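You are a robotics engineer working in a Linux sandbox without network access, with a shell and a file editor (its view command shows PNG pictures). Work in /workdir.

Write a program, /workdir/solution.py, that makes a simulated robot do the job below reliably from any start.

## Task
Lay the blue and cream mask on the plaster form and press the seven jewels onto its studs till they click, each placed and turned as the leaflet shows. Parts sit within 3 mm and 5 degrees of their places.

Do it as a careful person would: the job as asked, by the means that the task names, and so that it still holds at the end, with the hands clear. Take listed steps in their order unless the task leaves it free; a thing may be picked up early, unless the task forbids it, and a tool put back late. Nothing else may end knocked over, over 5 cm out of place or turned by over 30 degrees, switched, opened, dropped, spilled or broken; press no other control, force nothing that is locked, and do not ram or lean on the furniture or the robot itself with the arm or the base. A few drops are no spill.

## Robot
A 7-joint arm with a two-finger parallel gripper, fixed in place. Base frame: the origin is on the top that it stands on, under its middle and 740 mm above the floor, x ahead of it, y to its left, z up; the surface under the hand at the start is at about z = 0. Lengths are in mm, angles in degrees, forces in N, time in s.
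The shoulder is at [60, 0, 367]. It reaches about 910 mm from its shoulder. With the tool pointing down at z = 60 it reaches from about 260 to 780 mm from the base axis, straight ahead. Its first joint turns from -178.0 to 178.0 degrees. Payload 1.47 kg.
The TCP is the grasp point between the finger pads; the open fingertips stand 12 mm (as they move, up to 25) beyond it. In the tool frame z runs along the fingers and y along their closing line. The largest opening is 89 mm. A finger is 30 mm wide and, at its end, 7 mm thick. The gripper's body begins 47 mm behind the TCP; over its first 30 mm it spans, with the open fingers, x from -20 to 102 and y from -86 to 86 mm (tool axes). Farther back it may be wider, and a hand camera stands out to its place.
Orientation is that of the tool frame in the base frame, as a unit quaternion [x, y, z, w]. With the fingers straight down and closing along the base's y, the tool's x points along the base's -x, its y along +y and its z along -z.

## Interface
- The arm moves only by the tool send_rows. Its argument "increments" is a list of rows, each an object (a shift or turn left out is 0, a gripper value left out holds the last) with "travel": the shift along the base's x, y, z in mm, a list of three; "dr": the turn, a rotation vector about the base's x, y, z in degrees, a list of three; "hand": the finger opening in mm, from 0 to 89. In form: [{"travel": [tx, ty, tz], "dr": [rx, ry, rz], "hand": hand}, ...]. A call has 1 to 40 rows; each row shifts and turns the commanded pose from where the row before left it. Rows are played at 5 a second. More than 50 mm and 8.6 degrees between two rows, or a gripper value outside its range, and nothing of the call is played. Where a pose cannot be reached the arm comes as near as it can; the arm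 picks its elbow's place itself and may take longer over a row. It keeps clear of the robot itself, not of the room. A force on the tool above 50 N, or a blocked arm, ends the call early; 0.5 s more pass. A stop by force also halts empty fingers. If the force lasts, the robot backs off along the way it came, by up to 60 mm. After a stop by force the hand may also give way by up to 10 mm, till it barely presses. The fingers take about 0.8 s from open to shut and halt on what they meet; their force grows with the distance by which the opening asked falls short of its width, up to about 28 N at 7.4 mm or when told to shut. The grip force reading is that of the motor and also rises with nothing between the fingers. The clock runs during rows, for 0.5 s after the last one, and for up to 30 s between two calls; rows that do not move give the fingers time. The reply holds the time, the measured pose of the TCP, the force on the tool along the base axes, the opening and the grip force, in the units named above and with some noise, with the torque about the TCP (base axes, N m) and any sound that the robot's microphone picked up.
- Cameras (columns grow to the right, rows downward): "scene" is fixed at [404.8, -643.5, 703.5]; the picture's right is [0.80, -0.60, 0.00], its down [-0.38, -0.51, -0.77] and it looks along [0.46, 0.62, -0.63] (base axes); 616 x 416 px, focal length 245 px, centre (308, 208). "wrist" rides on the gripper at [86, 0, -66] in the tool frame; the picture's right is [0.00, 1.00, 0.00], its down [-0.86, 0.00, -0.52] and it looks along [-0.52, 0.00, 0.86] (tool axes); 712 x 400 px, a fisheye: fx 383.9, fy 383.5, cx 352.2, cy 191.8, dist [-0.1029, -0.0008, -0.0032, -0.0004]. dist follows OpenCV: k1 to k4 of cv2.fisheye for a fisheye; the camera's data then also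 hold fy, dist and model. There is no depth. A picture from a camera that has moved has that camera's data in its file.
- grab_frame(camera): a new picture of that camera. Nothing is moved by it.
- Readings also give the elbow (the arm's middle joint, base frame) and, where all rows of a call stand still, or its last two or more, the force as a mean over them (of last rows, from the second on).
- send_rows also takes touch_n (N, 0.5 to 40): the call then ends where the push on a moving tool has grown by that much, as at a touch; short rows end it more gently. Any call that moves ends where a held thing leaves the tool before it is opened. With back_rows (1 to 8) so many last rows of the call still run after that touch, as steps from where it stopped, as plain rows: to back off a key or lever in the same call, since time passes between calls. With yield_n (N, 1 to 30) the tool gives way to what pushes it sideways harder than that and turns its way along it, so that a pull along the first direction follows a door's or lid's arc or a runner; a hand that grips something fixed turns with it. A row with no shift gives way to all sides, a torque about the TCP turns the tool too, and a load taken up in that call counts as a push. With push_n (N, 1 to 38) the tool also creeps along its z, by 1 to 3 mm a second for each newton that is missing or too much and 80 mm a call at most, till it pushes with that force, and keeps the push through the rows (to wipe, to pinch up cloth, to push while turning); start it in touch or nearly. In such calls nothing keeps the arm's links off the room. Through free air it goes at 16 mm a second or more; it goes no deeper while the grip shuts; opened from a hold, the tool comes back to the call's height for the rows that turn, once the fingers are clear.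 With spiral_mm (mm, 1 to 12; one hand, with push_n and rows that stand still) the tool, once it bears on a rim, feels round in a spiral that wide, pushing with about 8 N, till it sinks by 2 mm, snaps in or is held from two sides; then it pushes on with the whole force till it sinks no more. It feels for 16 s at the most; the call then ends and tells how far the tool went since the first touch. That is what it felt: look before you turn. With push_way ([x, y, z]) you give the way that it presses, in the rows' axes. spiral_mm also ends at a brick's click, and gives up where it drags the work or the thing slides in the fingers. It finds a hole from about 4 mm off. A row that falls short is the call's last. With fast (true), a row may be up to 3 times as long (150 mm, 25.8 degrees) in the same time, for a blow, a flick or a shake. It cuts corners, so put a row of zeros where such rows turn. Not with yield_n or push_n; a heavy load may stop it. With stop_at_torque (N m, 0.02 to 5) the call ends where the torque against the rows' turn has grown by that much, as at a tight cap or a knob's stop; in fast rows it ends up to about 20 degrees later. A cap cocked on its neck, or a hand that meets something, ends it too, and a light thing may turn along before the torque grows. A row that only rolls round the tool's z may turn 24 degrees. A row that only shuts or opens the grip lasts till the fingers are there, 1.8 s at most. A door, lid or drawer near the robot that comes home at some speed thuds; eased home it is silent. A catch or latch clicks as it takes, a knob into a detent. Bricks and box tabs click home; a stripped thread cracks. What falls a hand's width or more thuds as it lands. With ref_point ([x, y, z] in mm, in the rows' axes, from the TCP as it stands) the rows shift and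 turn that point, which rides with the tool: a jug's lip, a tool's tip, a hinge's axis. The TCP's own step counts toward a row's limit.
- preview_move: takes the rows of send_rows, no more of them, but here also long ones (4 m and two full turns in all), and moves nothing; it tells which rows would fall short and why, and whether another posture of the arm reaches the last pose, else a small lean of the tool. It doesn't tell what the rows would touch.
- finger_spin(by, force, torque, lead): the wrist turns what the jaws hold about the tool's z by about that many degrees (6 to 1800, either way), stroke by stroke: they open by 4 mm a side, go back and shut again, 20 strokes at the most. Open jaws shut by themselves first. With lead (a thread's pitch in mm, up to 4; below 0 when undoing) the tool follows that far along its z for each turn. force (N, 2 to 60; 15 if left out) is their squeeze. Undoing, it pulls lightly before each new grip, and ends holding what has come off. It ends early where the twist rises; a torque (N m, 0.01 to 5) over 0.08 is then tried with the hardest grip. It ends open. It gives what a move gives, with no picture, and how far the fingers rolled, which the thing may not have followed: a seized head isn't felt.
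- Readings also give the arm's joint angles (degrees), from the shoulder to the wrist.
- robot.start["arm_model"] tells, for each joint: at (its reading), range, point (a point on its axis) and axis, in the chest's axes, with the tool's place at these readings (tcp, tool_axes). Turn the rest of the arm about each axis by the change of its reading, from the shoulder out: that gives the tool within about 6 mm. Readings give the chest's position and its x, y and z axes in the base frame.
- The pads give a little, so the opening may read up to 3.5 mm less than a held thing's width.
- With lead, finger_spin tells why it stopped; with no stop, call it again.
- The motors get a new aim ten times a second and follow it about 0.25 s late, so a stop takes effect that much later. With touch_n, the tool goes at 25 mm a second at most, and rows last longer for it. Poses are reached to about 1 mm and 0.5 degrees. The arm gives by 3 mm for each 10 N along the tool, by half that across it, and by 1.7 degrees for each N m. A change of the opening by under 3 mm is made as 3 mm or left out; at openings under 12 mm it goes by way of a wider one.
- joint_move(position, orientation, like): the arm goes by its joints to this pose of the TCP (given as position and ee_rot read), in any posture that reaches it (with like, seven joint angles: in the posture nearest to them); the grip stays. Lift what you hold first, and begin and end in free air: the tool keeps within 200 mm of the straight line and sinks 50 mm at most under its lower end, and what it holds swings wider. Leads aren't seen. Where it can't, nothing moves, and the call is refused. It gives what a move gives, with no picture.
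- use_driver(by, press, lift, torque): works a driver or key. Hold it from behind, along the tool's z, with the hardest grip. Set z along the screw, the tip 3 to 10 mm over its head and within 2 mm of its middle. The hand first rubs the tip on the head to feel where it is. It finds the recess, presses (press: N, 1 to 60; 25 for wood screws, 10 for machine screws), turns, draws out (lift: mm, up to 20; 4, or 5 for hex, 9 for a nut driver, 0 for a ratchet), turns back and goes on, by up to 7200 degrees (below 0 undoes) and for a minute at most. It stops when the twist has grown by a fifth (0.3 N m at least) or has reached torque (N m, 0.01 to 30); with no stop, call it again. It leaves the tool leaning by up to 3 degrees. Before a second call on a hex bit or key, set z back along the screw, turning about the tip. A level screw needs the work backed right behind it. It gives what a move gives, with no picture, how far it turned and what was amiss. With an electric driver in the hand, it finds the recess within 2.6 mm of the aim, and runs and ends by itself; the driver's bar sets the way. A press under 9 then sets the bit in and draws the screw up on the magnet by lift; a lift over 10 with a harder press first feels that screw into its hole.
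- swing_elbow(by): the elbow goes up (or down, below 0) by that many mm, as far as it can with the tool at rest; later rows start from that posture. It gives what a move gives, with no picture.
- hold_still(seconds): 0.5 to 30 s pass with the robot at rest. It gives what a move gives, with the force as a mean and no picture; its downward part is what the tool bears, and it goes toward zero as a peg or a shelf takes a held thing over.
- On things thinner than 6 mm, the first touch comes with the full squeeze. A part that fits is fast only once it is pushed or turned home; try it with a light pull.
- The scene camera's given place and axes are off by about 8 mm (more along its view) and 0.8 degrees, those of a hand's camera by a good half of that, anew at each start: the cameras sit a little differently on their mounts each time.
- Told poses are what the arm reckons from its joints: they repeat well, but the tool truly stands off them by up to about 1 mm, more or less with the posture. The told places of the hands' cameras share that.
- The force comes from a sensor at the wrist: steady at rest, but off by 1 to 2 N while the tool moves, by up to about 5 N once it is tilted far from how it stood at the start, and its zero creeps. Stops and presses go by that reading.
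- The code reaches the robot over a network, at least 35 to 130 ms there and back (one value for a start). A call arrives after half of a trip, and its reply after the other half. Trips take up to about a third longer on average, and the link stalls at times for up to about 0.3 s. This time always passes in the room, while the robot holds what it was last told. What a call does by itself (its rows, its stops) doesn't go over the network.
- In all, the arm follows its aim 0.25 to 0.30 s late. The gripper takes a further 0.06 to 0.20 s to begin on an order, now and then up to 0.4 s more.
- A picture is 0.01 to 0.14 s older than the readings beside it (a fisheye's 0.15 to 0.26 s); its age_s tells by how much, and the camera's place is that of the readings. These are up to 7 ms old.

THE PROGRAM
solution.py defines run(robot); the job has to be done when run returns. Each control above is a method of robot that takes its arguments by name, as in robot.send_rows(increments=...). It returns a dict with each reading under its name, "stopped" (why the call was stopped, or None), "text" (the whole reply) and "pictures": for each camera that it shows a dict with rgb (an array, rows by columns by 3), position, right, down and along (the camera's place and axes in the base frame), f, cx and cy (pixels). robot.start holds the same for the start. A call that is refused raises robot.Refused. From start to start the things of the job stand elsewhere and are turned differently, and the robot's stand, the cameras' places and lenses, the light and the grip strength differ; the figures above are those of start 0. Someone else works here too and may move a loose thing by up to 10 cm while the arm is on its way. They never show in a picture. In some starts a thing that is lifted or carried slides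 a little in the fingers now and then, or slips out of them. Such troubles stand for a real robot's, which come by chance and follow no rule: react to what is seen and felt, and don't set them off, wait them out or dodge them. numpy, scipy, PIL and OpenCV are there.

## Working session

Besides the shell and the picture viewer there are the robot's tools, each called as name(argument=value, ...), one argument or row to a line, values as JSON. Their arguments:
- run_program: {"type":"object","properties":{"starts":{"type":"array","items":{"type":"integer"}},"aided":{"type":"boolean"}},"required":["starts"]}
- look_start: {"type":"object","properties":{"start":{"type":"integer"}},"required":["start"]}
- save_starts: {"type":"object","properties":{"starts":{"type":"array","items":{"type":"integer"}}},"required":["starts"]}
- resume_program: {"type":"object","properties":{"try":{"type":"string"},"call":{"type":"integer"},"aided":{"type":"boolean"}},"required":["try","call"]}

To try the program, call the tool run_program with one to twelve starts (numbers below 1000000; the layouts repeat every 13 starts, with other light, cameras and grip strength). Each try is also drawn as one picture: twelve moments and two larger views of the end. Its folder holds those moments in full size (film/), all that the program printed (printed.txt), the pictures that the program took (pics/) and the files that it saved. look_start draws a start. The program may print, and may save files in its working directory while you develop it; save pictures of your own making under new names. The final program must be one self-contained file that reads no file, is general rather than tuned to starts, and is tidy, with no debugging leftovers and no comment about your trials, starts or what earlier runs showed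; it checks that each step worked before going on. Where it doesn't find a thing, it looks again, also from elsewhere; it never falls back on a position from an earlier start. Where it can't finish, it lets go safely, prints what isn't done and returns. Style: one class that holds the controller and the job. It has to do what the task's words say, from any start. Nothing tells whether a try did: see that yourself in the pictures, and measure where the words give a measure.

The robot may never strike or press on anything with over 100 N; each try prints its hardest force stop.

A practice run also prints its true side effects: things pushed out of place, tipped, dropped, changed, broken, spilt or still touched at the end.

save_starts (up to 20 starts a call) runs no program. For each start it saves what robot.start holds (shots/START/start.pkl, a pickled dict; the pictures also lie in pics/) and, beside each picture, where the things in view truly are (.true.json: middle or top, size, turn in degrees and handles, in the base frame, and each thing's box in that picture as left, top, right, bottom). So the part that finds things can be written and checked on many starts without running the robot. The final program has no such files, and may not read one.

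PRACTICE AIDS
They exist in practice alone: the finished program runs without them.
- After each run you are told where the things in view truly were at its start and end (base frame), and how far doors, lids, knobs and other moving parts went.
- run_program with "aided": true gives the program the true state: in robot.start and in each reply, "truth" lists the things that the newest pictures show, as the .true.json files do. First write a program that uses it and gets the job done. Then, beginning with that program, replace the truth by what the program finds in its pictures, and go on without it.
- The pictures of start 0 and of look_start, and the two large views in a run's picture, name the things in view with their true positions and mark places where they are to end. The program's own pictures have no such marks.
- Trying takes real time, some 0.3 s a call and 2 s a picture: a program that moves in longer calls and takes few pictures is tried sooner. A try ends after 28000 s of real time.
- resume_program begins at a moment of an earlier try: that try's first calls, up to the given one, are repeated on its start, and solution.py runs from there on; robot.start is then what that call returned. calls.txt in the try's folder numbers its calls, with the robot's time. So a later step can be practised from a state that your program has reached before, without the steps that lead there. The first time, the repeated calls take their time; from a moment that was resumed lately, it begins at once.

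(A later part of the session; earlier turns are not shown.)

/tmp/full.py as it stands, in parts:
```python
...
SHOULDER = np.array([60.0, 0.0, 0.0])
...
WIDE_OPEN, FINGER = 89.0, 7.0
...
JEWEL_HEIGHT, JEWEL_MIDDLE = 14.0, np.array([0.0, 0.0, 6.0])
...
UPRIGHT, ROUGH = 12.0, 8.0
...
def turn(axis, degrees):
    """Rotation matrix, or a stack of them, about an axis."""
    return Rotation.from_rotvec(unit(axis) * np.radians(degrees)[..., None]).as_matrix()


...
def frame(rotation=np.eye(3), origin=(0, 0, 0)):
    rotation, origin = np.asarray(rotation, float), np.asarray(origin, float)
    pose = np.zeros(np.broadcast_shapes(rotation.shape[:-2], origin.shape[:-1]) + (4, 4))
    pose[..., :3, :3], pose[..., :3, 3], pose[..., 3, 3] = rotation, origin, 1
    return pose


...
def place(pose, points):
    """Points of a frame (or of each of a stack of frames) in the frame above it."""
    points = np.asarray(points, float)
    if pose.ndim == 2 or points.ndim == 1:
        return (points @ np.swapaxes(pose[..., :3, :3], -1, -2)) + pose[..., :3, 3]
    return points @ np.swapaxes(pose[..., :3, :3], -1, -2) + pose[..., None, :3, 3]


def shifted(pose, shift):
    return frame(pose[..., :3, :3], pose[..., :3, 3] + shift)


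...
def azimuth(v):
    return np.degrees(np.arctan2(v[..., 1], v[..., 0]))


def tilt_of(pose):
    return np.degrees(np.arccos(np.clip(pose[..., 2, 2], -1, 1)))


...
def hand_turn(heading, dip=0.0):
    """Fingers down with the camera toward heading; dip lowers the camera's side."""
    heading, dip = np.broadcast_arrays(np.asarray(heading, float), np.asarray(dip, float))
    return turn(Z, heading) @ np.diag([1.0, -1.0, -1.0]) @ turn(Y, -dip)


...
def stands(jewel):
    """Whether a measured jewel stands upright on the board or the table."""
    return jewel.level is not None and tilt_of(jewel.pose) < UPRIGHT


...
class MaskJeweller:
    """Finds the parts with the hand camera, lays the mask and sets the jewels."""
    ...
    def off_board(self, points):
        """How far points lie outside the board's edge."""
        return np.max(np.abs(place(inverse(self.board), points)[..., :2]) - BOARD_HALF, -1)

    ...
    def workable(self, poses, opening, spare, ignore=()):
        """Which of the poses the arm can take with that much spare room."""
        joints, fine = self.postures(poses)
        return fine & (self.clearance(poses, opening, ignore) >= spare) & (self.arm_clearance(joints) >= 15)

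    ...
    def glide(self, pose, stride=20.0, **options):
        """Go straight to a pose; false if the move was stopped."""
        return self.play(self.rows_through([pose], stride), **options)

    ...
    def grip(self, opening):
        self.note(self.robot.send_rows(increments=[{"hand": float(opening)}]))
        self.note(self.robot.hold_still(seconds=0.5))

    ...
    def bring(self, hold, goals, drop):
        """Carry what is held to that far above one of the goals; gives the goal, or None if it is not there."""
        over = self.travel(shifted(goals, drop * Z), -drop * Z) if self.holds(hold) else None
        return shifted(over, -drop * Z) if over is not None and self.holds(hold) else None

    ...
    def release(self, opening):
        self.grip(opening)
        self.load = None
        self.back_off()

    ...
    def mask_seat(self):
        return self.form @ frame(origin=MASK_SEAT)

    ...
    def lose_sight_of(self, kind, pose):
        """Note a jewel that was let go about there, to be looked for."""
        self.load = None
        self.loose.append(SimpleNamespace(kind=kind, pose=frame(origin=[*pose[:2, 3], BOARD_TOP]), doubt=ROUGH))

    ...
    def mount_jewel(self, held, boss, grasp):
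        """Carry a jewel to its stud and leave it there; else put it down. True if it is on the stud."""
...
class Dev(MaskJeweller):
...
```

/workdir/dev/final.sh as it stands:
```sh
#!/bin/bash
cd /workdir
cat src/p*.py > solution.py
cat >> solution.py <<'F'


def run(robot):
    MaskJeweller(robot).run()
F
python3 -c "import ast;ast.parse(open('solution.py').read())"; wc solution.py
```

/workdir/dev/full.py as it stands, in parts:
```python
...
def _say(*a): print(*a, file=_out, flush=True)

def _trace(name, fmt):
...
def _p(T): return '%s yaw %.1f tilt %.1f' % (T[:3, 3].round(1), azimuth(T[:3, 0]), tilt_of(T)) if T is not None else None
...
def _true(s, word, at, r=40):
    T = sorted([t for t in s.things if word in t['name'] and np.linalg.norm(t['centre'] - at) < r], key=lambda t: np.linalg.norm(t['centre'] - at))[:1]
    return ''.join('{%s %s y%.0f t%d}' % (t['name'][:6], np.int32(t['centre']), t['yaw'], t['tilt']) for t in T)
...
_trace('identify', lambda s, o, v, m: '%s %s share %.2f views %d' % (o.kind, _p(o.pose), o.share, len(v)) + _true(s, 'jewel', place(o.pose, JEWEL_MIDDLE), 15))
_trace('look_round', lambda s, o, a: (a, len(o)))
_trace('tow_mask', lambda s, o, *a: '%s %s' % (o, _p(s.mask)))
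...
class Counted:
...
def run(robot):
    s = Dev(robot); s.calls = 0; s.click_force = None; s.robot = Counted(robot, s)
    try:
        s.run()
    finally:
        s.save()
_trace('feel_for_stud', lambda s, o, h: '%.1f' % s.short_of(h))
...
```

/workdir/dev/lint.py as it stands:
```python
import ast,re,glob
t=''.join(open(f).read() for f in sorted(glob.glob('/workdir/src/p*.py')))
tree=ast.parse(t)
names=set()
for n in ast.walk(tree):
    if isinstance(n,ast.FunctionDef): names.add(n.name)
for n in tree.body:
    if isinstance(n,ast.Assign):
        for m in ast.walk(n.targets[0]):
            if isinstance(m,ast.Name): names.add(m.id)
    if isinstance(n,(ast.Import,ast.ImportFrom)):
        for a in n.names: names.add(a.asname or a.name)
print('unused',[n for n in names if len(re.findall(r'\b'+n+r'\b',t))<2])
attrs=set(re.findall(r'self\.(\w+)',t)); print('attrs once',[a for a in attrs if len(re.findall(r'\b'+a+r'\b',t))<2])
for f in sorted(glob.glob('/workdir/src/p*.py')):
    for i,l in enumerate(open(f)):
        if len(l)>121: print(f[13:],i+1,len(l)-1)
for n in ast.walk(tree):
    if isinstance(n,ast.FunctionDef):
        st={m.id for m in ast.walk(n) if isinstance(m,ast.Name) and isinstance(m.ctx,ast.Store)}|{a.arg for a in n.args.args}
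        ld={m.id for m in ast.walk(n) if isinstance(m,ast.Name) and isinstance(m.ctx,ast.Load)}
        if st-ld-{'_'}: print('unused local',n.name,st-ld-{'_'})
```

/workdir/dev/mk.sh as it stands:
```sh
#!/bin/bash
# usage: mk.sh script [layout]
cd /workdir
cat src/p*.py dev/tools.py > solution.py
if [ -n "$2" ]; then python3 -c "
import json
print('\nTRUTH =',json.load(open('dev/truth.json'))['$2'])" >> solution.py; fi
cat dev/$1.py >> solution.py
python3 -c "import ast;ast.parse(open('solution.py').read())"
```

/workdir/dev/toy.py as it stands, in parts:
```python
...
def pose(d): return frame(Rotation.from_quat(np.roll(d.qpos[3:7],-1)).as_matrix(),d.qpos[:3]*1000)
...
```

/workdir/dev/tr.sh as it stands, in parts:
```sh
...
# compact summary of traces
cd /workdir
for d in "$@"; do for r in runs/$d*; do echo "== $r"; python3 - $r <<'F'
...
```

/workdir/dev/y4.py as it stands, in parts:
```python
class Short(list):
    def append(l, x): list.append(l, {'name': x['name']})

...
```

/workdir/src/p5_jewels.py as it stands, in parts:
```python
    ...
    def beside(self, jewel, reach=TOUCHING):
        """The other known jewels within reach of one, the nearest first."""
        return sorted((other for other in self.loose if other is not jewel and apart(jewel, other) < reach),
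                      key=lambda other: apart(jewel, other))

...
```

```bash
cd /workdir; cat dev/tr.sh; python3 - <<'E'
import sys; sys.path.insert(0,'/workdir')
from dev.sub import sub
sub('/workdir/dev/full.py', "_trace('look_round'", "_trace('measure_heap', lambda s, o, v, p: None if len(s.beside(p)) == 1 else 'HEAP ' + '; '.join('%s %s %.2f %s' % (j.kind, _p(j.pose), j.share, _true(s, 'jewel', place(j.pose, JEWEL_MIDDLE), 15)) for j in s.beside(p)))\n_trace('stand_up', lambda s, o, j: None if o else 'NO WAY ' + j.kind)\n_trace('plan_lifting', lambda s, o, j, k: 'NONE' if o is None else '%s tilt %.0f hand %.0f' % (j.kind, tilt_of(j.pose), 180 - tilt_of(j.pose @ o[0])))\n_trace('look_round'")
E
dev/mk.sh full
```

```text
#!/bin/bash
# compact summary of traces
cd /workdir
for d in "$@"; do for r in runs/$d*; do echo "== $r"; python3 - $r <<'F'
import sys,re
out=[]
for l in open(sys.argv[1]+'/trace.txt'):
    l=l.strip()
    n=re.match(r'\[(\d+)',l); n=n.group(1) if n else ''
    if ' press top True' in l: out.append('C'+re.search(r'(\d+):[-\d.]+!',l).group(1))
    elif ' press top' in l: out.append('\n  '+l[:150]+'\n')
    elif ' press seat' in l:
        z=float(re.search(r'3:([-\d.]+)!? ->',l).group(1)); out.append('| s%.1f%s'%(z,'C' if 'True' in l else ''))
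    elif ' misfit ' in l and 'NONE' not in l:
        m=re.search(r'(\d): ([\d.]+)/([-\d.]+) (.*)',l); t=re.search(r'{(-?\d+) t(\d+) z(\d+)',l)
        out.append('m%s/%s'%(m.group(3),t.group(1) if t else '?'))
    elif 'let go' in l: out.append('put%s'%re.search(r'\((\d+)',l).group(1))
    elif ' slide ' in l:
        v=float(l.split()[2]); 
        if v>=1.2: out.append('slide%.1f'%v)
    elif 'HEARD' in l: out.append('[%s]%s'%(n,l.split('HEARD')[1]))
    elif 'left the tool' in l and 'play' in l: out.append('[%s]slip'%n)
    elif 'left the tool' in l: pass
    elif 'topple' in l: out.append('topple')
    elif 'feel_for' in l: out.append('feel'+l.split()[-1])
    elif 'tow_mask' in l: out.append('tow')
    elif 'carry_mask' in l: out.append('carry')
    elif 'look_round' in l: out.append('search')
    elif re.search('FAILED|NONE|stopped|take False|fmt failed',l): out.append('\n  '+re.sub('the force on the tool changed.*','touch',l)[:130]+'\n')
print(' '.join(out)); print('  END', [l for l in open(sys.argv[1]+'/trace.txt') if ' inspect ' in l or 'find_form' in l][-1].split('inspect')[-1].strip()[:130])
F
done; done
```

resume_program(
  try="064_start3003",
  call=264,
  aided=true,
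)

```text
start 3003: the program ran to its end; ended at 483 s after 1 calls; force stops 0; side effects: none; picture: runs/068_start3003/film.png
truly, at the start (base frame, mm): plaster face form middle [249.0, 519.0, 37.0], turned -42.0 degrees; blue and cream mask middle [334.0, 765.0, 32.0], turned 97.0 degrees; red teardrop jewel middle [449.0, 264.0, 7.0], turned -135.0 degrees; green pointed jewel middle [267.0, 299.0, 16.0], turned -166.0 degrees; green pointed jewel middle [231.0, 206.0, 16.0], turned -24.0 degrees; purple round jewel middle [307.0, 315.0, 16.0], turned 1.0 degrees; purple round jewel middle [405.0, 496.0, 16.0], turned -14.0 degrees; orange square jewel middle [167.0, 315.0, 16.0], turned -175.0 degrees; orange square jewel middle [322.0, 149.0, 16.0], turned 105.0 degrees; jewel project board middle [295.0, 540.0, 5.0], turned -90.0 degrees
truly, at the end (base frame, mm): plaster face form middle [249.0, 519.0, 37.0], turned -42.0 degrees; blue and cream mask middle [250.0, 520.0, 46.0], turned -42.0 degrees; red teardrop jewel middle [322.0, 319.0, 23.0], turned 120.0 degrees; green pointed jewel middle [267.0, 299.0, 16.0], turned -166.0 degrees; green pointed jewel middle [231.0, 206.0, 16.0], turned -24.0 degrees; purple round jewel middle [306.0, 315.0, 16.0], turned 2.0 degrees; purple round jewel middle [405.0, 496.0, 16.0], turned -14.0 degrees; orange square jewel middle [167.0, 315.0, 16.0], turned -175.0 degrees; orange square jewel middle [322.0, 149.0, 16.0], turned 105.0 degrees; jewel project board middle [295.0, 540.0, 5.0], turned -90.0 degrees; jewel leaflet middle [571.0, 543.0, 133.0], turned -94.0 degrees
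Traceback (most recent call last):
  File "solution.py", line 2059, in _work
    try: MaskJeweller.work(s)
         ~~~~~~~~~~~~~~~~~^^^
  File "solution.py", line 1926, in work
    self.survey()
    ~~~~~~~~~~~^^
  File "solution.py", line 1102, in survey
    self.find_board()
    ~~~~~~~~~~~~~~~^^
  File "solution.py", line 961, in find_board
    views, facing = [self.view_of(self.robot.start["pictures"]["wrist"])], azimuth(self.tool[:3, 3] - SHOULDER)
                                  ~~~~~~~~~~~~~~~~~~~~~~~~~~~~^^^^^^^^^
KeyError: 'wrist'

Stopped: 'wrist'.
Not done: the mask is not on the form; stud 1 lacks its red jewel; stud 2 lacks its green jewel; stud 3 lacks its green jewel; stud 4 lacks its purple jewel; stud 5 lacks its purple jewel; stud 6 lacks its orange jewel; stud 7 lacks its orange jewel.
```

```bash
cd /workdir; python3 - <<'E'
import sys; sys.path.insert(0,'/workdir')
from dev.sub import sub
sub('/workdir/dev/full.py', """s.robot = Counted(robot, s)
""", """s.robot = Counted(robot, s)
    if 'wrist' not in robot.start.get('pictures', {}):
        s.glide(shifted(s.tool, max(300 - s.tool[2, 3], 0) * Z)); s.grip(WIDE_OPEN)
        robot.start['pictures'] = robot.grab_frame(camera='wrist')['pictures']
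""")
E
dev/mk.sh full
```

```text
(no output)
```

resume_program(
  try="064_start3003",
  call=264,
  aided=true,
)

```text
start 3003: the program ran to its end; ended at 656 s after 123 calls; force stops 0; side effects: none; picture: runs/069_start3003/film.png
truly, at the start (base frame, mm): plaster face form middle [249.0, 519.0, 37.0], turned -42.0 degrees; blue and cream mask middle [334.0, 765.0, 32.0], turned 97.0 degrees; red teardrop jewel middle [449.0, 264.0, 7.0], turned -135.0 degrees; green pointed jewel middle [267.0, 299.0, 16.0], turned -166.0 degrees; green pointed jewel middle [231.0, 206.0, 16.0], turned -24.0 degrees; purple round jewel middle [307.0, 315.0, 16.0], turned 1.0 degrees; purple round jewel middle [405.0, 496.0, 16.0], turned -14.0 degrees; orange square jewel middle [167.0, 315.0, 16.0], turned -175.0 degrees; orange square jewel middle [322.0, 149.0, 16.0], turned 105.0 degrees; jewel project board middle [295.0, 540.0, 5.0], turned -90.0 degrees
truly, at the end (base frame, mm): plaster face form middle [249.0, 519.0, 37.0], turned -42.0 degrees; blue and cream mask middle [250.0, 520.0, 46.0], turned -42.0 degrees; red teardrop jewel middle [322.0, 319.0, 23.0], turned 120.0 degrees; green pointed jewel middle [267.0, 299.0, 16.0], turned -166.0 degrees; green pointed jewel middle [231.0, 206.0, 16.0], turned -24.0 degrees; purple round jewel middle [306.0, 315.0, 16.0], turned 2.0 degrees; purple round jewel middle [405.0, 496.0, 16.0], turned -14.0 degrees; orange square jewel middle [167.0, 315.0, 16.0], turned -175.0 degrees; orange square jewel middle [322.0, 149.0, 16.0], turned 105.0 degrees; jewel leaflet middle [571.0, 543.0, 133.0], turned -94.0 degrees
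Traceback (most recent call last):
  File "solution.py", line 2059, in _work
    try: MaskJeweller.work(s)
         ~~~~~~~~~~~~~~~~~^^^
  File "solution.py", line 1926, in work
    self.survey()
    ~~~~~~~~~~~^^
  File "solution.py", line 1106, in survey
    self.find_form()
    ~~~~~~~~~~~~~~^^
  File "solution.py", line 2027, in wrap
    out = base(s, *a, **k)
  File "solution.py", line 1126, in find_form
    raise RuntimeError("the plaster form was not found")
RuntimeError: the plaster form was not found

Stopped: the plaster form was not found.
Not done: the mask is not on the form; stud 1 lacks its red jewel; stud 2 lacks its green jewel; stud 3 lacks its green jewel; stud 4 lacks its purple jewel; stud 5 lacks its purple jewel; stud 6 lacks its orange jewel; stud 7 lacks its orange jewel.
```

```bash
cd /workdir; cat dev/full.py > dev/heap.py; cat >> dev/heap.py <<'E'

_done = {}
def _mount(s, held, boss, grasp):
    others = [j for j in s.loose if j.doubt < ROUGH and stands(j) and s.off_board(j.pose[:3, 3]) < -25]
    if not others or _done.get(boss, 0) >= (2 if boss < 4 else 1):
        return MaskJeweller.mount_jewel(s, held, boss, grasp)
    _done[boss] = _done.get(boss, 0) + 1
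    rng = np.random.default_rng(int(s.reply['time'] * 10))
    other = others[rng.integers(len(others))]
    s.glide(shifted(s.tool, 30 * Z), 6.0)
    mid = place(other.pose, JEWEL_MIDDLE)
    off = rng.uniform(9, 18); goals = []
    for side in rng.permutation(np.arange(-90, 91, 30)):
        R = hand_turn(azimuth(mid - SHOULDER) + side); way = turn(Z, rng.uniform(0, 360)) @ X
        p = frame(R); p = shifted(p, mid + off * way + 17 * Z - place(p @ held.pose, JEWEL_MIDDLE))
        if s.workable(p[None], held.hold.wide, 0.5)[0]: goals.append(p)
    goal = s.bring(held.hold, np.array(goals), 25) if goals else None
    if goal is None:
        return MaskJeweller.mount_jewel(s, held, boss, grasp)
    s.glide(goal, 4.0, touch_n=5)
    _say('DROPPED %s on %s off %.0f' % (held.kind, other.kind, off))
    s.lose_sight_of(held.kind, s.tool @ held.pose)
    s.release(held.hold.wide)
    s.skip_inspect = True
    return False
Dev.mount_jewel = _mount
_inspect = Dev.inspect
def _insp(s):
    if getattr(s, 'skip_inspect', False): s.skip_inspect = False
    else: _inspect(s)
Dev.inspect = _insp
E
cat dev/full.py > dev/laid.py; cat >> dev/laid.py <<'E'

def _find_form(s):
    t = [t for t in s.things if 'form' in t['name']][0]
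    s.form = frame(turn(Z, t['yaw']), [*t['centre'][:2], 9.3]); s.mask = s.mask_seat()
Dev.find_form = _find_form
E
dev/mk.sh laid
```

```text
(no output)
```

resume_program(
  try="064_start3003",
  call=264,
  aided=true,
)

```text
start 3003: the program ran to its end; ended at 1558 s after 651 calls; force stops 0; side effects: none; picture: runs/070_start3003/film.png
truly, at the start (base frame, mm): plaster face form middle [249.0, 519.0, 37.0], turned -42.0 degrees; blue and cream mask middle [334.0, 765.0, 32.0], turned 97.0 degrees; red teardrop jewel middle [449.0, 264.0, 7.0], turned -135.0 degrees; green pointed jewel middle [267.0, 299.0, 16.0], turned -166.0 degrees; green pointed jewel middle [231.0, 206.0, 16.0], turned -24.0 degrees; purple round jewel middle [307.0, 315.0, 16.0], turned 1.0 degrees; purple round jewel middle [405.0, 496.0, 16.0], turned -14.0 degrees; orange square jewel middle [167.0, 315.0, 16.0], turned -175.0 degrees; orange square jewel middle [322.0, 149.0, 16.0], turned 105.0 degrees; jewel project board middle [295.0, 540.0, 5.0], turned -90.0 degrees
truly, at the end (base frame, mm): plaster face form middle [249.0, 519.0, 37.0], turned -42.0 degrees; blue and cream mask middle [250.0, 521.0, 46.0], turned -42.0 degrees; red teardrop jewel middle [268.0, 541.0, 67.0], turned -41.0 degrees; green pointed jewel middle [233.0, 560.0, 64.0], turned -42.0 degrees; green pointed jewel middle [291.0, 509.0, 64.0], turned 138.0 degrees; purple round jewel middle [203.0, 583.0, 51.0], turned 108.0 degrees; purple round jewel middle [318.0, 481.0, 51.0], turned 61.0 degrees; orange square jewel middle [269.0, 461.0, 61.0], turned 139.0 degrees; orange square jewel middle [189.0, 533.0, 61.0], turned 139.0 degrees; jewel project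 board middle [295.0, 540.0, 5.0], turned -90.0 degrees; jewel leaflet middle [571.0, 543.0, 133.0], turned -94.0 degrees
What was held has slipped out of the fingers.
The green jewel has shifted in the fingers and is taken anew.
Done: the mask is on the form with all seven jewels.
```

```bash
cd /workdir; dev/tr.sh 070; head -40 runs/070_start3003/trace.txt | cut -c1-260; dev/mk.sh heap
```

```text
== runs/070_start3003
put25 [130]slip | s-0.9 m0.7/1 C28 | s-1.1 m0.3/0 C28 slide1.3 put0 | s-1.8 feel1.7 m-0.2/0 C19 | s-1.4 m0.0/0 C19 | s-1.0 m-0.0/0 C19 | s-1.5 m-0.3/1 C28 | s-0.8 m2.0/0 m0.7/0 C19
  END {1 t0 z60} {0 t0 z58} {0 t0 z58} {0 t0 z45} {0 t0 z45} {1 t0 z54} {1 t0 z54} least share 0.59
[21|7] identify orange [166.4 315.1   8.5] yaw 4.0 tilt 0.2 share 0.88 views 3{orange [167 315  16] y-175 t0}
[30|10] identify green [266.5 299.1   8.9] yaw 15.5 tilt 0.3 share 0.87 views 3{green  [267 299  16] y-166 t0}
[39|13] identify red [315.9 317.8  20.1] yaw 120.1 tilt 89.1 share 0.69 views 3{red te [322 319  23] y120 t90}
[39|13] identify purple [305.7 314.9   9.1] yaw -1.9 tilt 1.0 share 0.55 views 3{purple [306 315  16] y2 t0}
[39|13] identify red [315.9 317.6  20.4] yaw 120.2 tilt 88.8 share 0.52 views 3{red te [322 319  23] y120 t90}
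[39|13] identify purple [305.6 314.9   9. ] yaw -1.4 tilt 0.8 share 0.54 views 3{purple [306 315  16] y2 t0}
[39|13] measure_heap HEAP red [315.9 317.6  20.4] yaw 120.2 tilt 88.8 0.52 {red te [322 319  23] y120 t90}; purple [305.6 315.1   9. ] yaw -0.5 tilt 0.0 0.54 {purple [306 315  16] y2 t0}
[48|16] identify green [230.6 206.    8.9] yaw 156.0 tilt 0.2 share 0.86 views 3{green  [231 206  16] y-24 t0}
[57|19] identify orange [321.8 149.1   8.6] yaw 15.8 tilt 0.6 share 0.90 views 3{orange [322 149  16] y105 t0}
[66|22] identify purple [404.2 495.9   9.3] yaw 0.5 tilt 0.7 share 0.75 views 3{purple [405 496  16] y-14 t0}
[75|25] find_mask [249.5 520.4  23.9] yaw -41.5 tilt 0.3{blue a [250 520  46] y-42 t0} 0.93
[75|25] follow_form rel seat [ 0.5  0.6 -0.9] [0.3 0.6 0. ]
[75|25] plan_righting red tilt 89 hand 1 pitch -88
[87|26] take True want 20.9 got 20.9
   let go at tilt, fall, off (25, 0.7, -39.6) [386.4 237.6  14.7] yaw -116.4 tilt 25.1 hand 63
[107|30] identify red [390.3 240.1   8.9] yaw -116.7 tilt 0.7 share 0.78 views 3{red te [394 238  16] y-117 t0}
[116|33] identify purple [305.4 314.    9.2] yaw -0.9 tilt 2.0 share 0.74 views 3{purple [306 314  16] y1 t0}
[126|34] take True want 20.9 got 20.9
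[130|35] play stopped: stopped in row 1: the held thing left the tool; the commanded pose is now the measured one
[130|35] travel FAILED [263.8 536.3 101.6] yaw 78.7 tilt 179.5 stopped in row 1: the held thing left the tool; the commanded pose is now the measured one
[141|38] find_mask [249.5 520.3  24. ] yaw -41.6 tilt 0.1{blue a [250 520  46] y-42 t0} 0.91
[141|38] follow_form rel seat [-0.5  0.5 -0.9] [ 0.4 -0.4 -0.1]
[141|38] inspect  least share 1.00
[151|41] identify red [403.5 254.2   9.2] yaw -113.5 tilt 1.9 share 0.76 views 3{red te [407 253  16] y-112 t0}
[163|42] take True want 20.9 got 20.9
[169|44] measure_mask moved [-0.2  0.1  0.1] [-0.1  0.  -0.1] 0.85
[169|44] slide 1.0 [ 5.   2.8 20.9] y-119 t0 > [ 5.8  2.8 21.2] y-117 t0
[176] press seat False t:-7.5 t:-2.7 6:-1.0 3:-0.9 -> [-1.8 -0.3 -0.9] [-0.1 -0.1 -0.1]
[184|45] measure_mask moved [-0.3  0.5  0.1] [-0.1  0.   0.1] 0.97
[184|45] check_fit misfit 0: 0.1/0.7 {1 t0 z62}
[189|46] measure_mask moved [-0.5  0.3  0.1] [-0.1  0.   0.1] 0.89
[200] press top True t:-6.8 t:-0.4 10:-0.2 19:-0.0 28:1.2! 19:1.1 10:1.1 3:0.9 -> [-1.  -0.1  0.9] [-0.1 -0.1 -0.1]
[212|49] find_mask [249.8 520.4  24. ] yaw -41.4 tilt 0.1{blue a [250 521  46] y-42 t0} 0.95
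[212|49] follow_form rel seat [-0.1  0.4 -0.8] [0.2 0.  0. ]
[212|49] inspect {1 t0 z60} least share 0.71
[224|50] take True want 17.0 got 16.7
[230|52] measure_mask moved [-0.7 -0.1  0.1] [-0.  -0.1 -0.2] 0.88
[230|52] slide 0.0 [-0.2 -0.1 22. ] y0 t0 > [-1.6  0.2 22.3] y-0 t0
[237] press seat False t:-6.5 t:-1.2 6:-1.1 3:-1.1 -> [-0.4 -0.1 -1.1] [-0.  -0.  -0.1]
[245|53] measure_mask moved [-0.5  0.1  0.2] [-0.  -0.1  0. ] 0.95
```

run_program(
  starts=[3,6,9,12],
  aided=true,
)

```text
start 3: the program ran to its end; ended at 2114 s after 1249 calls; force stops 0; side effects: none; picture: runs/071_start3/film.png
truly, at the start (base frame, mm): plaster face form middle [596.0, -157.0, 37.0], turned -85.0 degrees; blue and cream mask middle [820.0, -333.0, 32.0], turned -23.0 degrees; red teardrop jewel middle [287.0, -305.0, 16.0], turned 122.0 degrees; green pointed jewel middle [497.0, -242.0, 16.0], turned 6.0 degrees; green pointed jewel middle [359.0, -243.0, 16.0], turned 61.0 degrees; purple round jewel middle [467.0, -172.0, 16.0], turned -20.0 degrees; purple round jewel middle [370.0, -381.0, 16.0], turned -9.0 degrees; orange square jewel middle [208.0, -303.0, 16.0], turned -112.0 degrees; orange square jewel middle [260.0, -381.0, 16.0], turned -56.0 degrees; jewel project board middle [576.0, -284.0, 5.0], turned -177.0 degrees
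truly, at the end (base frame, mm): plaster face form middle [596.0, -158.0, 37.0], turned -85.0 degrees; blue and cream mask middle [598.0, -158.0, 46.0], turned -85.0 degrees; red teardrop jewel middle [624.0, -155.0, 67.0], turned -85.0 degrees; green pointed jewel middle [619.0, -195.0, 64.0], turned 94.0 degrees; green pointed jewel middle [613.0, -117.0, 64.0], turned -85.0 degrees; purple round jewel middle [606.0, -80.0, 51.0], turned -103.0 degrees; purple round jewel middle [620.0, -233.0, 51.0], turned -115.0 degrees; orange square jewel middle [562.0, -107.0, 61.0], turned 8.0 degrees; orange square jewel middle [571.0, -214.0, 61.0], turned 5.0 degrees; jewel project board middle [576.0, -284.0, 5.0], turned -177.0 degrees; jewel leaflet middle [538.0, -566.0, 133.0], turned -178.0 degrees
Done: the mask is on the form with all seven jewels.

start 6: the program ran to its end; ended at 2015 s after 1199 calls; force stops 0; side effects: none; picture: runs/071_start6/film.png
truly, at the start (base frame, mm): plaster face form middle [229.0, -336.0, 37.0], turned -46.0 degrees; blue and cream mask middle [256.0, -73.0, 32.0], turned -82.0 degrees; red teardrop jewel middle [192.0, -626.0, 16.0], turned 51.0 degrees; green pointed jewel middle [336.0, -637.0, 16.0], turned -77.0 degrees; green pointed jewel middle [238.0, -692.0, 16.0], turned -104.0 degrees; purple round jewel middle [191.0, -711.0, 16.0], turned 52.0 degrees; purple round jewel middle [363.0, -391.0, 16.0], turned 72.0 degrees; orange square jewel middle [395.0, -630.0, 16.0], turned -48.0 degrees; orange square jewel middle [294.0, -608.0, 16.0], turned -33.0 degrees; jewel project board middle [285.0, -319.0, 5.0], turned -88.0 degrees; jewel leaflet middle [578.0, -424.0, 133.0],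 turned -88.0 degrees
truly, at the end (base frame, mm): plaster face form middle [229.0, -337.0, 37.0], turned -46.0 degrees; blue and cream mask middle [230.0, -335.0, 47.0], turned -46.0 degrees; red teardrop jewel middle [249.0, -317.0, 67.0], turned -45.0 degrees; green pointed jewel middle [270.0, -351.0, 65.0], turned 133.0 degrees; green pointed jewel middle [217.0, -294.0, 64.0], turned -46.0 degrees; purple round jewel middle [188.0, -269.0, 51.0], turned 53.0 degrees; purple round jewel middle [294.0, -380.0, 52.0], turned 77.0 degrees; orange square jewel middle [170.0, -318.0, 61.0], turned 44.0 degrees; orange square jewel middle [245.0, -396.0, 61.0], turned 44.0 degrees; jewel project board middle [285.0, -319.0, 5.0], turned -88.0 degrees; jewel leaflet middle [578.0, -424.0, 133.0], turned -88.0 degrees
Done: the mask is on the form with all seven jewels.

start 9: the program ran to its end; ended at 2287 s after 1372 calls; force stops 0; side effects: none; picture: runs/071_start9/film.png
truly, at the start (base frame, mm): plaster face form middle [609.0, 261.0, 37.0], turned 143.0 degrees; blue and cream mask middle [765.0, 386.0, 32.0], turned -128.0 degrees; red teardrop jewel middle [425.0, 194.0, 16.0], turned 160.0 degrees; green pointed jewel middle [441.0, -98.0, 16.0], turned 63.0 degrees; green pointed jewel middle [400.0, 129.0, 16.0], turned -160.0 degrees; purple round jewel middle [332.0, 58.0, 16.0], turned -38.0 degrees; purple round jewel middle [584.0, 41.0, 16.0], turned 151.0 degrees; orange square jewel middle [428.0, -55.0, 16.0], turned -14.0 degrees; orange square jewel middle [313.0, -70.0, 16.0], turned -40.0 degrees; jewel project board middle [606.0, 197.0, 5.0], turned -134.0 degrees; jewel leaflet middle [726.0, -42.0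, 133.0], turned -137.0 degrees
truly, at the end (base frame, mm): plaster face form middle [610.0, 261.0, 37.0], turned 143.0 degrees; blue and cream mask middle [609.0, 259.0, 46.0], turned 143.0 degrees; red teardrop jewel middle [593.0, 238.0, 67.0], turned 142.0 degrees; green pointed jewel middle [629.0, 221.0, 64.0], turned -38.0 degrees; green pointed jewel middle [567.0, 269.0, 64.0], turned 142.0 degrees; purple round jewel middle [661.0, 201.0, 51.0], turned 99.0 degrees; purple round jewel middle [538.0, 294.0, 51.0], turned 77.0 degrees; orange square jewel middle [585.0, 317.0, 61.0], turned -127.0 degrees; orange square jewel middle [671.0, 252.0, 61.0], turned 52.0 degrees; jewel project board middle [606.0, 197.0, 5.0], turned -134.0 degrees; jewel leaflet middle [726.0, -42.0, 133.0], turned -137.0 degrees
What was held has slipped out of the fingers.
What was held has slipped out of the fingers.
What was held has slipped out of the fingers.
What was held has slipped out of the fingers.
What was held has slipped out of the fingers.
Done: the mask is on the form with all seven jewels.

start 12: the program ran to its end; ended at 2555 s after 1561 calls; force stops 0; side effects: none; picture: runs/071_start12/film.png
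truly, at the start (base frame, mm): plaster face form middle [342.0, 133.0, 35.0], turned -70.0 degrees; blue and cream mask middle [93.0, 257.0, 32.0], turned 7.0 degrees; red teardrop jewel middle [743.0, 286.0, 14.0], turned 64.0 degrees; green pointed jewel middle [182.0, 175.0, 16.0], turned 175.0 degrees; green pointed jewel middle [682.0, 346.0, 16.0], turned -73.0 degrees; purple round jewel middle [638.0, 166.0, 16.0], turned 56.0 degrees; purple round jewel middle [318.0, 327.0, 16.0], turned -171.0 degrees; orange square jewel middle [448.0, 186.0, 16.0], turned 109.0 degrees; orange square jewel middle [512.0, 197.0, 16.0], turned 106.0 degrees; jewel project board middle [339.0, 280.0, 5.0], turned 1.0 degrees
truly, at the end (base frame, mm): plaster face form middle [342.0, 133.0, 35.0], turned -70.0 degrees; blue and cream mask middle [344.0, 133.0, 45.0], turned -70.0 degrees; red teardrop jewel middle [368.0, 141.0, 67.0], turned -69.0 degrees; green pointed jewel middle [374.0, 101.0, 61.0], turned 108.0 degrees; green pointed jewel middle [347.0, 175.0, 66.0], turned -70.0 degrees; purple round jewel middle [384.0, 66.0, 45.0], turned -130.0 degrees; purple round jewel middle [332.0, 210.0, 56.0], turned -84.0 degrees; orange square jewel middle [295.0, 172.0, 63.0], turned 20.0 degrees; orange square jewel middle [332.0, 71.0, 55.0], turned 110.0 degrees; jewel project board middle [339.0, 281.0, 5.0], turned 1.0 degrees; jewel leaflet middle [288.0, 564.0, 133.0], turned 4.0 degrees
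Done: the mask is on the form with all seven jewels.
```

```bash
cd /workdir; dev/tr.sh 071; for r in runs/071*; do echo == $r; grep -E "DROPPED|HEAP|NO WAY|plan_lifting|topple|look_round" $r/trace.txt | cut -c1-250; done
```

```text
== runs/071_start12
carry put13 put74 
  [252|56] take_jewel FAILED (0.04, [6.5, 0.8])
 put74 search 
  [322|69] take False want 28.5 got 23.1
 
  [322|69] take_jewel FAILED (0.86, [0.2, 0.5])
 
  [331|72] plan_righting NONE
 topple put81 | s-1.0 m0.9/1 C19 
  [487|95] play stopped: stopped in row 7: touch
 put1 put74 put74 put74 put74 put74 put74 put0 | s-1.3 m-0.9/-1 C19 put74 put74 put74 put74 
  [938|166] play stopped: stopped in row 6: touch
 put74 put25 | s-1.2 m-2.0/-1 m-0.8/0 C28 | s-0.9 m0.0/0 C28 | s4.1 m0.0/0 C19 put0 | s-0.8 m-0.0/0 C19 | s-0.6 m1.0/1 C28
  END {1 t4 z59} {-2 t4 z53} {0 t4 z58} {0 t4 z37} {0 t4 z49} {0 t4 z47} {0 t4 z55} least share 0.52
== runs/071_start3
carry put74 
  [220|50] plan_righting NONE
 
  [220|50] plan_lifting NONE
 put0 
  [261|58] plan_righting NONE
 topple | s-1.5 m-0.2/0 C19 put74 put74 | s-1.7 m-0.5/0 C28 put33 put74 put0 | s0.1 m-0.1/1 C19 put81 | s-1.0 m0.0/0 C19 search put74 put74 | s5.9 m0.0/0 C28 | s-1.2 m-0.2/0 C28 put82 | s3.1 m-0.1/0 C19
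  END {0 t0 z60} {-1 t0 z58} {0 t0 z58} {0 t0 z45} {0 t0 z45} {0 t0 z54} {3 t0 z54} least share 0.55
== runs/071_start6
carry 
  [161|41] plan_righting NONE
 
  [161|41] plan_lifting NONE
 put0 
  [202|49] plan_righting NONE
 topple put74 put25 | s-0.9 m1.1/1 C28 put0 put0 | s-1.1 m-0.8/-1 C28 put74 put33 | s-0.5 m0.2/0 C19 | s-0.7 m0.0/0 C28 put74 put74 put25 | s-0.8 m0.0/0 C10 | s-0.6 m0.0/0 C19 search | s-0.8 m0.3/0 C28
  END {1 t0 z61} {-1 t0 z58} {0 t0 z58} {0 t0 z45} {0 t0 z45} {0 t0 z54} {0 t0 z54} least share 0.60
== runs/071_start9
carry put74 put74 
  [244|55] plan_righting NONE
 
  [244|55] plan_lifting NONE
 put1 
  [283|63] plan_righting NONE
 
  [294|64] play stopped: stopped in row 13: touch
 topple | s-0.7 m-0.6/-1 C28 [403]slip | s-0.7 m0.2/-1 C28 put33 put74 [603]slip put110 search search [671]slip [710] thud [710]slip put74 put33 | s-1.2 m-0.8/0 C38 [922]slip put113 put74 | s-0.9 m0.0/? C28 put74 put74 | s-0.8 m0.0/0 C28 | s-0.4 m-0.3/0 C28 put25 | s-0.7 m1.1/0 C19
  END {-1 t0 z60} {-1 t0 z58} {-1 t0 z58} {0 t0 z45} {0 t0 z45} {0 t0 z54} {-1 t0 z54} least share 0.52
== runs/071_start12
DROPPED red on green off 14
DROPPED red on orange off 16
[298|65] look_round (0, 3)
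[343|73] topple red tilt 89
DROPPED green on purple off 10
DROPPED green on orange off 10
DROPPED green on orange off 16
DROPPED green on purple off 16
DROPPED purple on purple off 16
[1167|196] measure_heap HEAP purple [313.2 341.7   9. ] yaw 0.1 tilt 0.0 0.73 {purple [313 341  16] y179 t0}; purple [319.7 323.3   9. ] yaw 0.5 tilt 0.0 0.68 {purple [319 323  16] y-171 t0}
DROPPED purple on orange off 14
DROPPED purple on orange off 17
[1289|215] measure_heap HEAP purple [530.7 190.2   9. ] yaw 4.8 tilt 0.0 0.74 {purple [531 190  16] y140 t0}; orange [510. 199.   9.] yaw 16.8 tilt 0.0 0.86 {orange [510 198  16] y107 t0}
DROPPED orange on orange off 16
[1396|233] measure_heap HEAP orange [489.7 189.6   9. ] yaw 69.7 tilt 0.0 0.85 {orange [490 189  16] y160 t0}; orange [512.2 198.9   9. ] yaw 19.6 tilt 0.0 0.81 {orange [512 199  16] y110 t0}
== runs/071_start3
DROPPED red on green off 9
DROPPED red on orange off 9
[220|50] measure_heap HEAP red [ 254.  -392.7   18.3] yaw 125.0 tilt 90.3 0.76 {red te [ 251 -400   17] y126 t90}; orange [ 259.9 -380.5    9. ] yaw 34.1 tilt 0.0 0.79 {orange [ 260 -381   16] y-56 t0}
[220|50] plan_lifting NONE
[220|50] stand_up NO WAY red
[273|59] topple red tilt 90
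DROPPED green on green off 16
DROPPED green on orange off 10
[395|78] measure_heap HEAP green [ 470.9 -353.3   17.3] yaw -137.3 tilt 92.9 0.70 {green  [ 467 -349   17] y-137 t90}; orange [ 477.8 -360.1    9. ] yaw 45.1 tilt 0.0 0.62 {orange [ 478 -359   16] y-130 t0}
DROPPED green on orange off 10
DROPPED green on orange off 18
[645|117] measure_heap HEAP green [ 223.8 -303.1    9. ] yaw 65.3 tilt 0.0 0.81 {green  [ 224 -304   16] y-115 t0}; orange [ 204.4 -301.6    9. ] yaw -16.4 tilt 0.0 0.79 {orange [ 204 -302   16] y-106 t0}
DROPPED purple on orange off 10
DROPPED purple on orange off 10
[899|155] look_round (0, 3)
DROPPED purple on orange off 10
[937|162] measure_heap HEAP purple [ 224.4 -296.9   20.4] yaw 99.8 tilt 122.9 0.79 {purple [ 230 -296   17] y-151 t125}; orange [ 203.9 -302.3    9. ] yaw -16.3 tilt 0.0 0.83 {orange [ 204 -303   16] y-106 t0}
DROPPED orange on orange off 9
== runs/071_start6
DROPPED red on orange off 11
[161|41] measure_heap HEAP red [ 287.3 -591.3   18.4] yaw 47.7 tilt 90.4 0.81 {red te [ 284 -586   17] y46 t90}; orange [ 293.8 -608.2    9. ] yaw 57.4 tilt 0.0 0.82 {orange [ 294 -608   16] y-33 t0}
[161|41] plan_lifting NONE
[161|41] stand_up NO WAY red
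[214|50] topple red tilt 90
DROPPED red on green off 12
[280|62] measure_heap HEAP red [ 250.9 -679.6   20. ] yaw 151.5 tilt 88.7 0.77 {red te [ 253 -674   24] y150 t90}; green [ 238.2 -691.8    9. ] yaw 76.6 tilt 0.0 0.86 {green  [ 237 -693   16] y-103 t0}
DROPPED green on green off 15
[405|82] measure_heap HEAP green [ 252.8 -688.4    9. ] yaw 97.5 tilt 0.0 0.76 {green  [ 252 -690   16] y-82 t0}; green [ 235.4 -691.7    9. ] yaw 77.6 tilt 0.0 0.79 {green  [ 235 -693   16] y-103 t0}
DROPPED green on green off 17
[473|94] measure_heap HEAP green [ 199.1 -526.1    9. ] yaw 32.4 tilt 0.0 0.82 {green  [ 199 -527   16] y-148 t0}; green [ 206.3 -542.3    9. ] yaw 16.6 tilt 0.0 0.81 {green  [ 206 -543   16] y16 t0}
DROPPED green on orange off 15
DROPPED green on orange off 18
DROPPED purple on purple off 10
[782|140] measure_heap HEAP purple [ 364.8 -362.6   21.4] yaw 71.4 tilt 124.3 0.84 {purple [ 371 -365   17] y-112 t125}; purple [ 362.9 -390.5    9. ] yaw -3.2 tilt 0.0 0.72 {purple [ 363 -392   16] y72 t0}
DROPPED purple on orange off 13
DROPPED purple on orange off 11
[1128|193] look_round (0, 3)
== runs/071_start9
DROPPED red on purple off 16
DROPPED red on purple off 13
[244|55] measure_heap HEAP red [333.   43.9  18.6] yaw -134.9 tilt 92.2 0.80 {red te [335  37  17] y-140 t90}; purple [332.5  59.4   9. ] yaw 0.7 tilt 0.0 0.66 {purple [332  59  16] y-39 t0}
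[244|55] plan_lifting NONE
[244|55] stand_up NO WAY red
[295|64] topple red tilt 89
DROPPED green on purple off 12
DROPPED green on orange off 14
[549|104] measure_heap HEAP green [447.4 -63.   20.1] yaw -137.8 tilt 121.7 0.84 {green  [451 -68  17] y40 t118}; orange [427.4 -55.3   9. ] yaw -14.8 tilt 0.0 0.86 {orange [427 -55  16] y-14 t0}
[620|117] look_round (0, 3)
[644|125] look_round (1, 8)
DROPPED purple on purple off 15
DROPPED purple on orange off 12
DROPPED purple on orange off 11
[1084|196] measure_heap HEAP purple [403.7 -50.   21. ] yaw -92.7 tilt 124.3 0.84 {purple [398 -49  17] y63 t125}; orange [428.3 -55.1   9. ] yaw -14.8 tilt 0.0 0.83 {orange [428 -55  16] y-14 t0}
DROPPED orange on orange off 12
[1212|216] measure_heap HEAP orange [446.2 -42.   17.2] yaw 64.4 tilt 91.4 0.83 {orange [452 -45  17] y-116 t90}; orange [427.6 -55.3   9. ] yaw -14.1 tilt 0.0 0.84 {orange [427 -55  16] y-15 t0}
```

```bash
cd /workdir; dev/final.sh; cp solution.py dev/final_072.py; rm -rf src_072; cp -r src src_072; python3 dev/lint.py; for r in runs/064* runs/071*; do echo $r $(stat -c %y $r/solution.py | cut -c9-19) $(stat -c %y $r/film.png | cut -c9-19); done; grep -E -B3 -A3 "press seat.*3:(4\.1|5\.9|3\.1)" runs/071_start3/trace.txt | cut -c1-200; uptime
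```

```text
  1965  12659 106310 solution.py
unused ['__init__']
attrs once []
unused local board_edges {'eye'}
unused local finger_edges {'eye'}
runs/064_start3001 02 05:08:20 01 00:00:00
runs/064_start3002 02 05:07:58 01 00:00:00
runs/064_start3003 02 05:08:41 01 00:00:00
runs/064_start3004 02 05:08:19 01 00:00:00
runs/064_start3005 02 05:08:38 01 00:00:00
runs/064_start3006 02 05:07:56 01 00:00:00
runs/064_start3007 02 05:08:19 01 00:00:00
runs/064_start3008 02 05:08:40 01 00:00:00
runs/064_start3009 02 05:08:18 01 00:00:00
runs/064_start3010 02 05:07:58 01 00:00:00
runs/064_start3011 02 05:07:58 01 00:00:00
runs/064_start3013 02 05:08:41 01 00:00:00
runs/071_start12 02 06:40:50 01 00:00:00
runs/071_start3 02 06:40:51 01 00:00:00
runs/071_start6 02 06:40:51 01 00:00:00
runs/071_start9 02 06:40:51 01 00:00:00
[1020|176] take True want 19.0 got 18.4
[1026|178] measure_mask moved [-0.5 -0.3  0. ] [-0.   0.  -0.2] 0.72
[1026|178] slide 0.0 [-2.9 -0.1 21.3] y169 t0 > [-3.7  0.7 21.9] y168 t0
[1034] press seat False t:-7.5 t:1.7 6:5.9 3:5.9 -> [ 0.6 -0.8  0.1] [ 0.1  0.2 -0.1]
[1042|179] measure_mask moved [-0.1  0.1  0.1] [-0.   0.1  0.2] 0.89
[1042|179] check_fit misfit 4: 0.4/0.0 {0 t0 z46}
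[1048|180] measure_mask moved [-0.  -0.5  0. ] [-0.   0.   0.1] 0.89
--
[1197|201] take True want 16.0 got 16.3
[1203|203] measure_mask moved [-0.  -0.1  0.2] [-0.1  0.1 -0.1] 0.61
[1203|203] slide 0.0 [ 1.5 -1.  20.9] y-0 t0 > [ 1.9  0.4 21. ] y0 t1
[1211] press seat False t:-6.1 t:0.3 6:3.4 3:3.1 -> [ 0.2 -1.2 -0. ] [ 0.3  0.2 -0.3]
[1219|204] measure_mask moved [0.3 0.1 0.2] [-0.   0.   0.1] 0.80
[1219|204] check_fit misfit 6: 0.7/-0.1 {0 t0 z55}
[1223|204] straighten 
 21:13:17 up 1 day, 11:40,  0 users,  load average: 0.03, 0.01, 0.00
```

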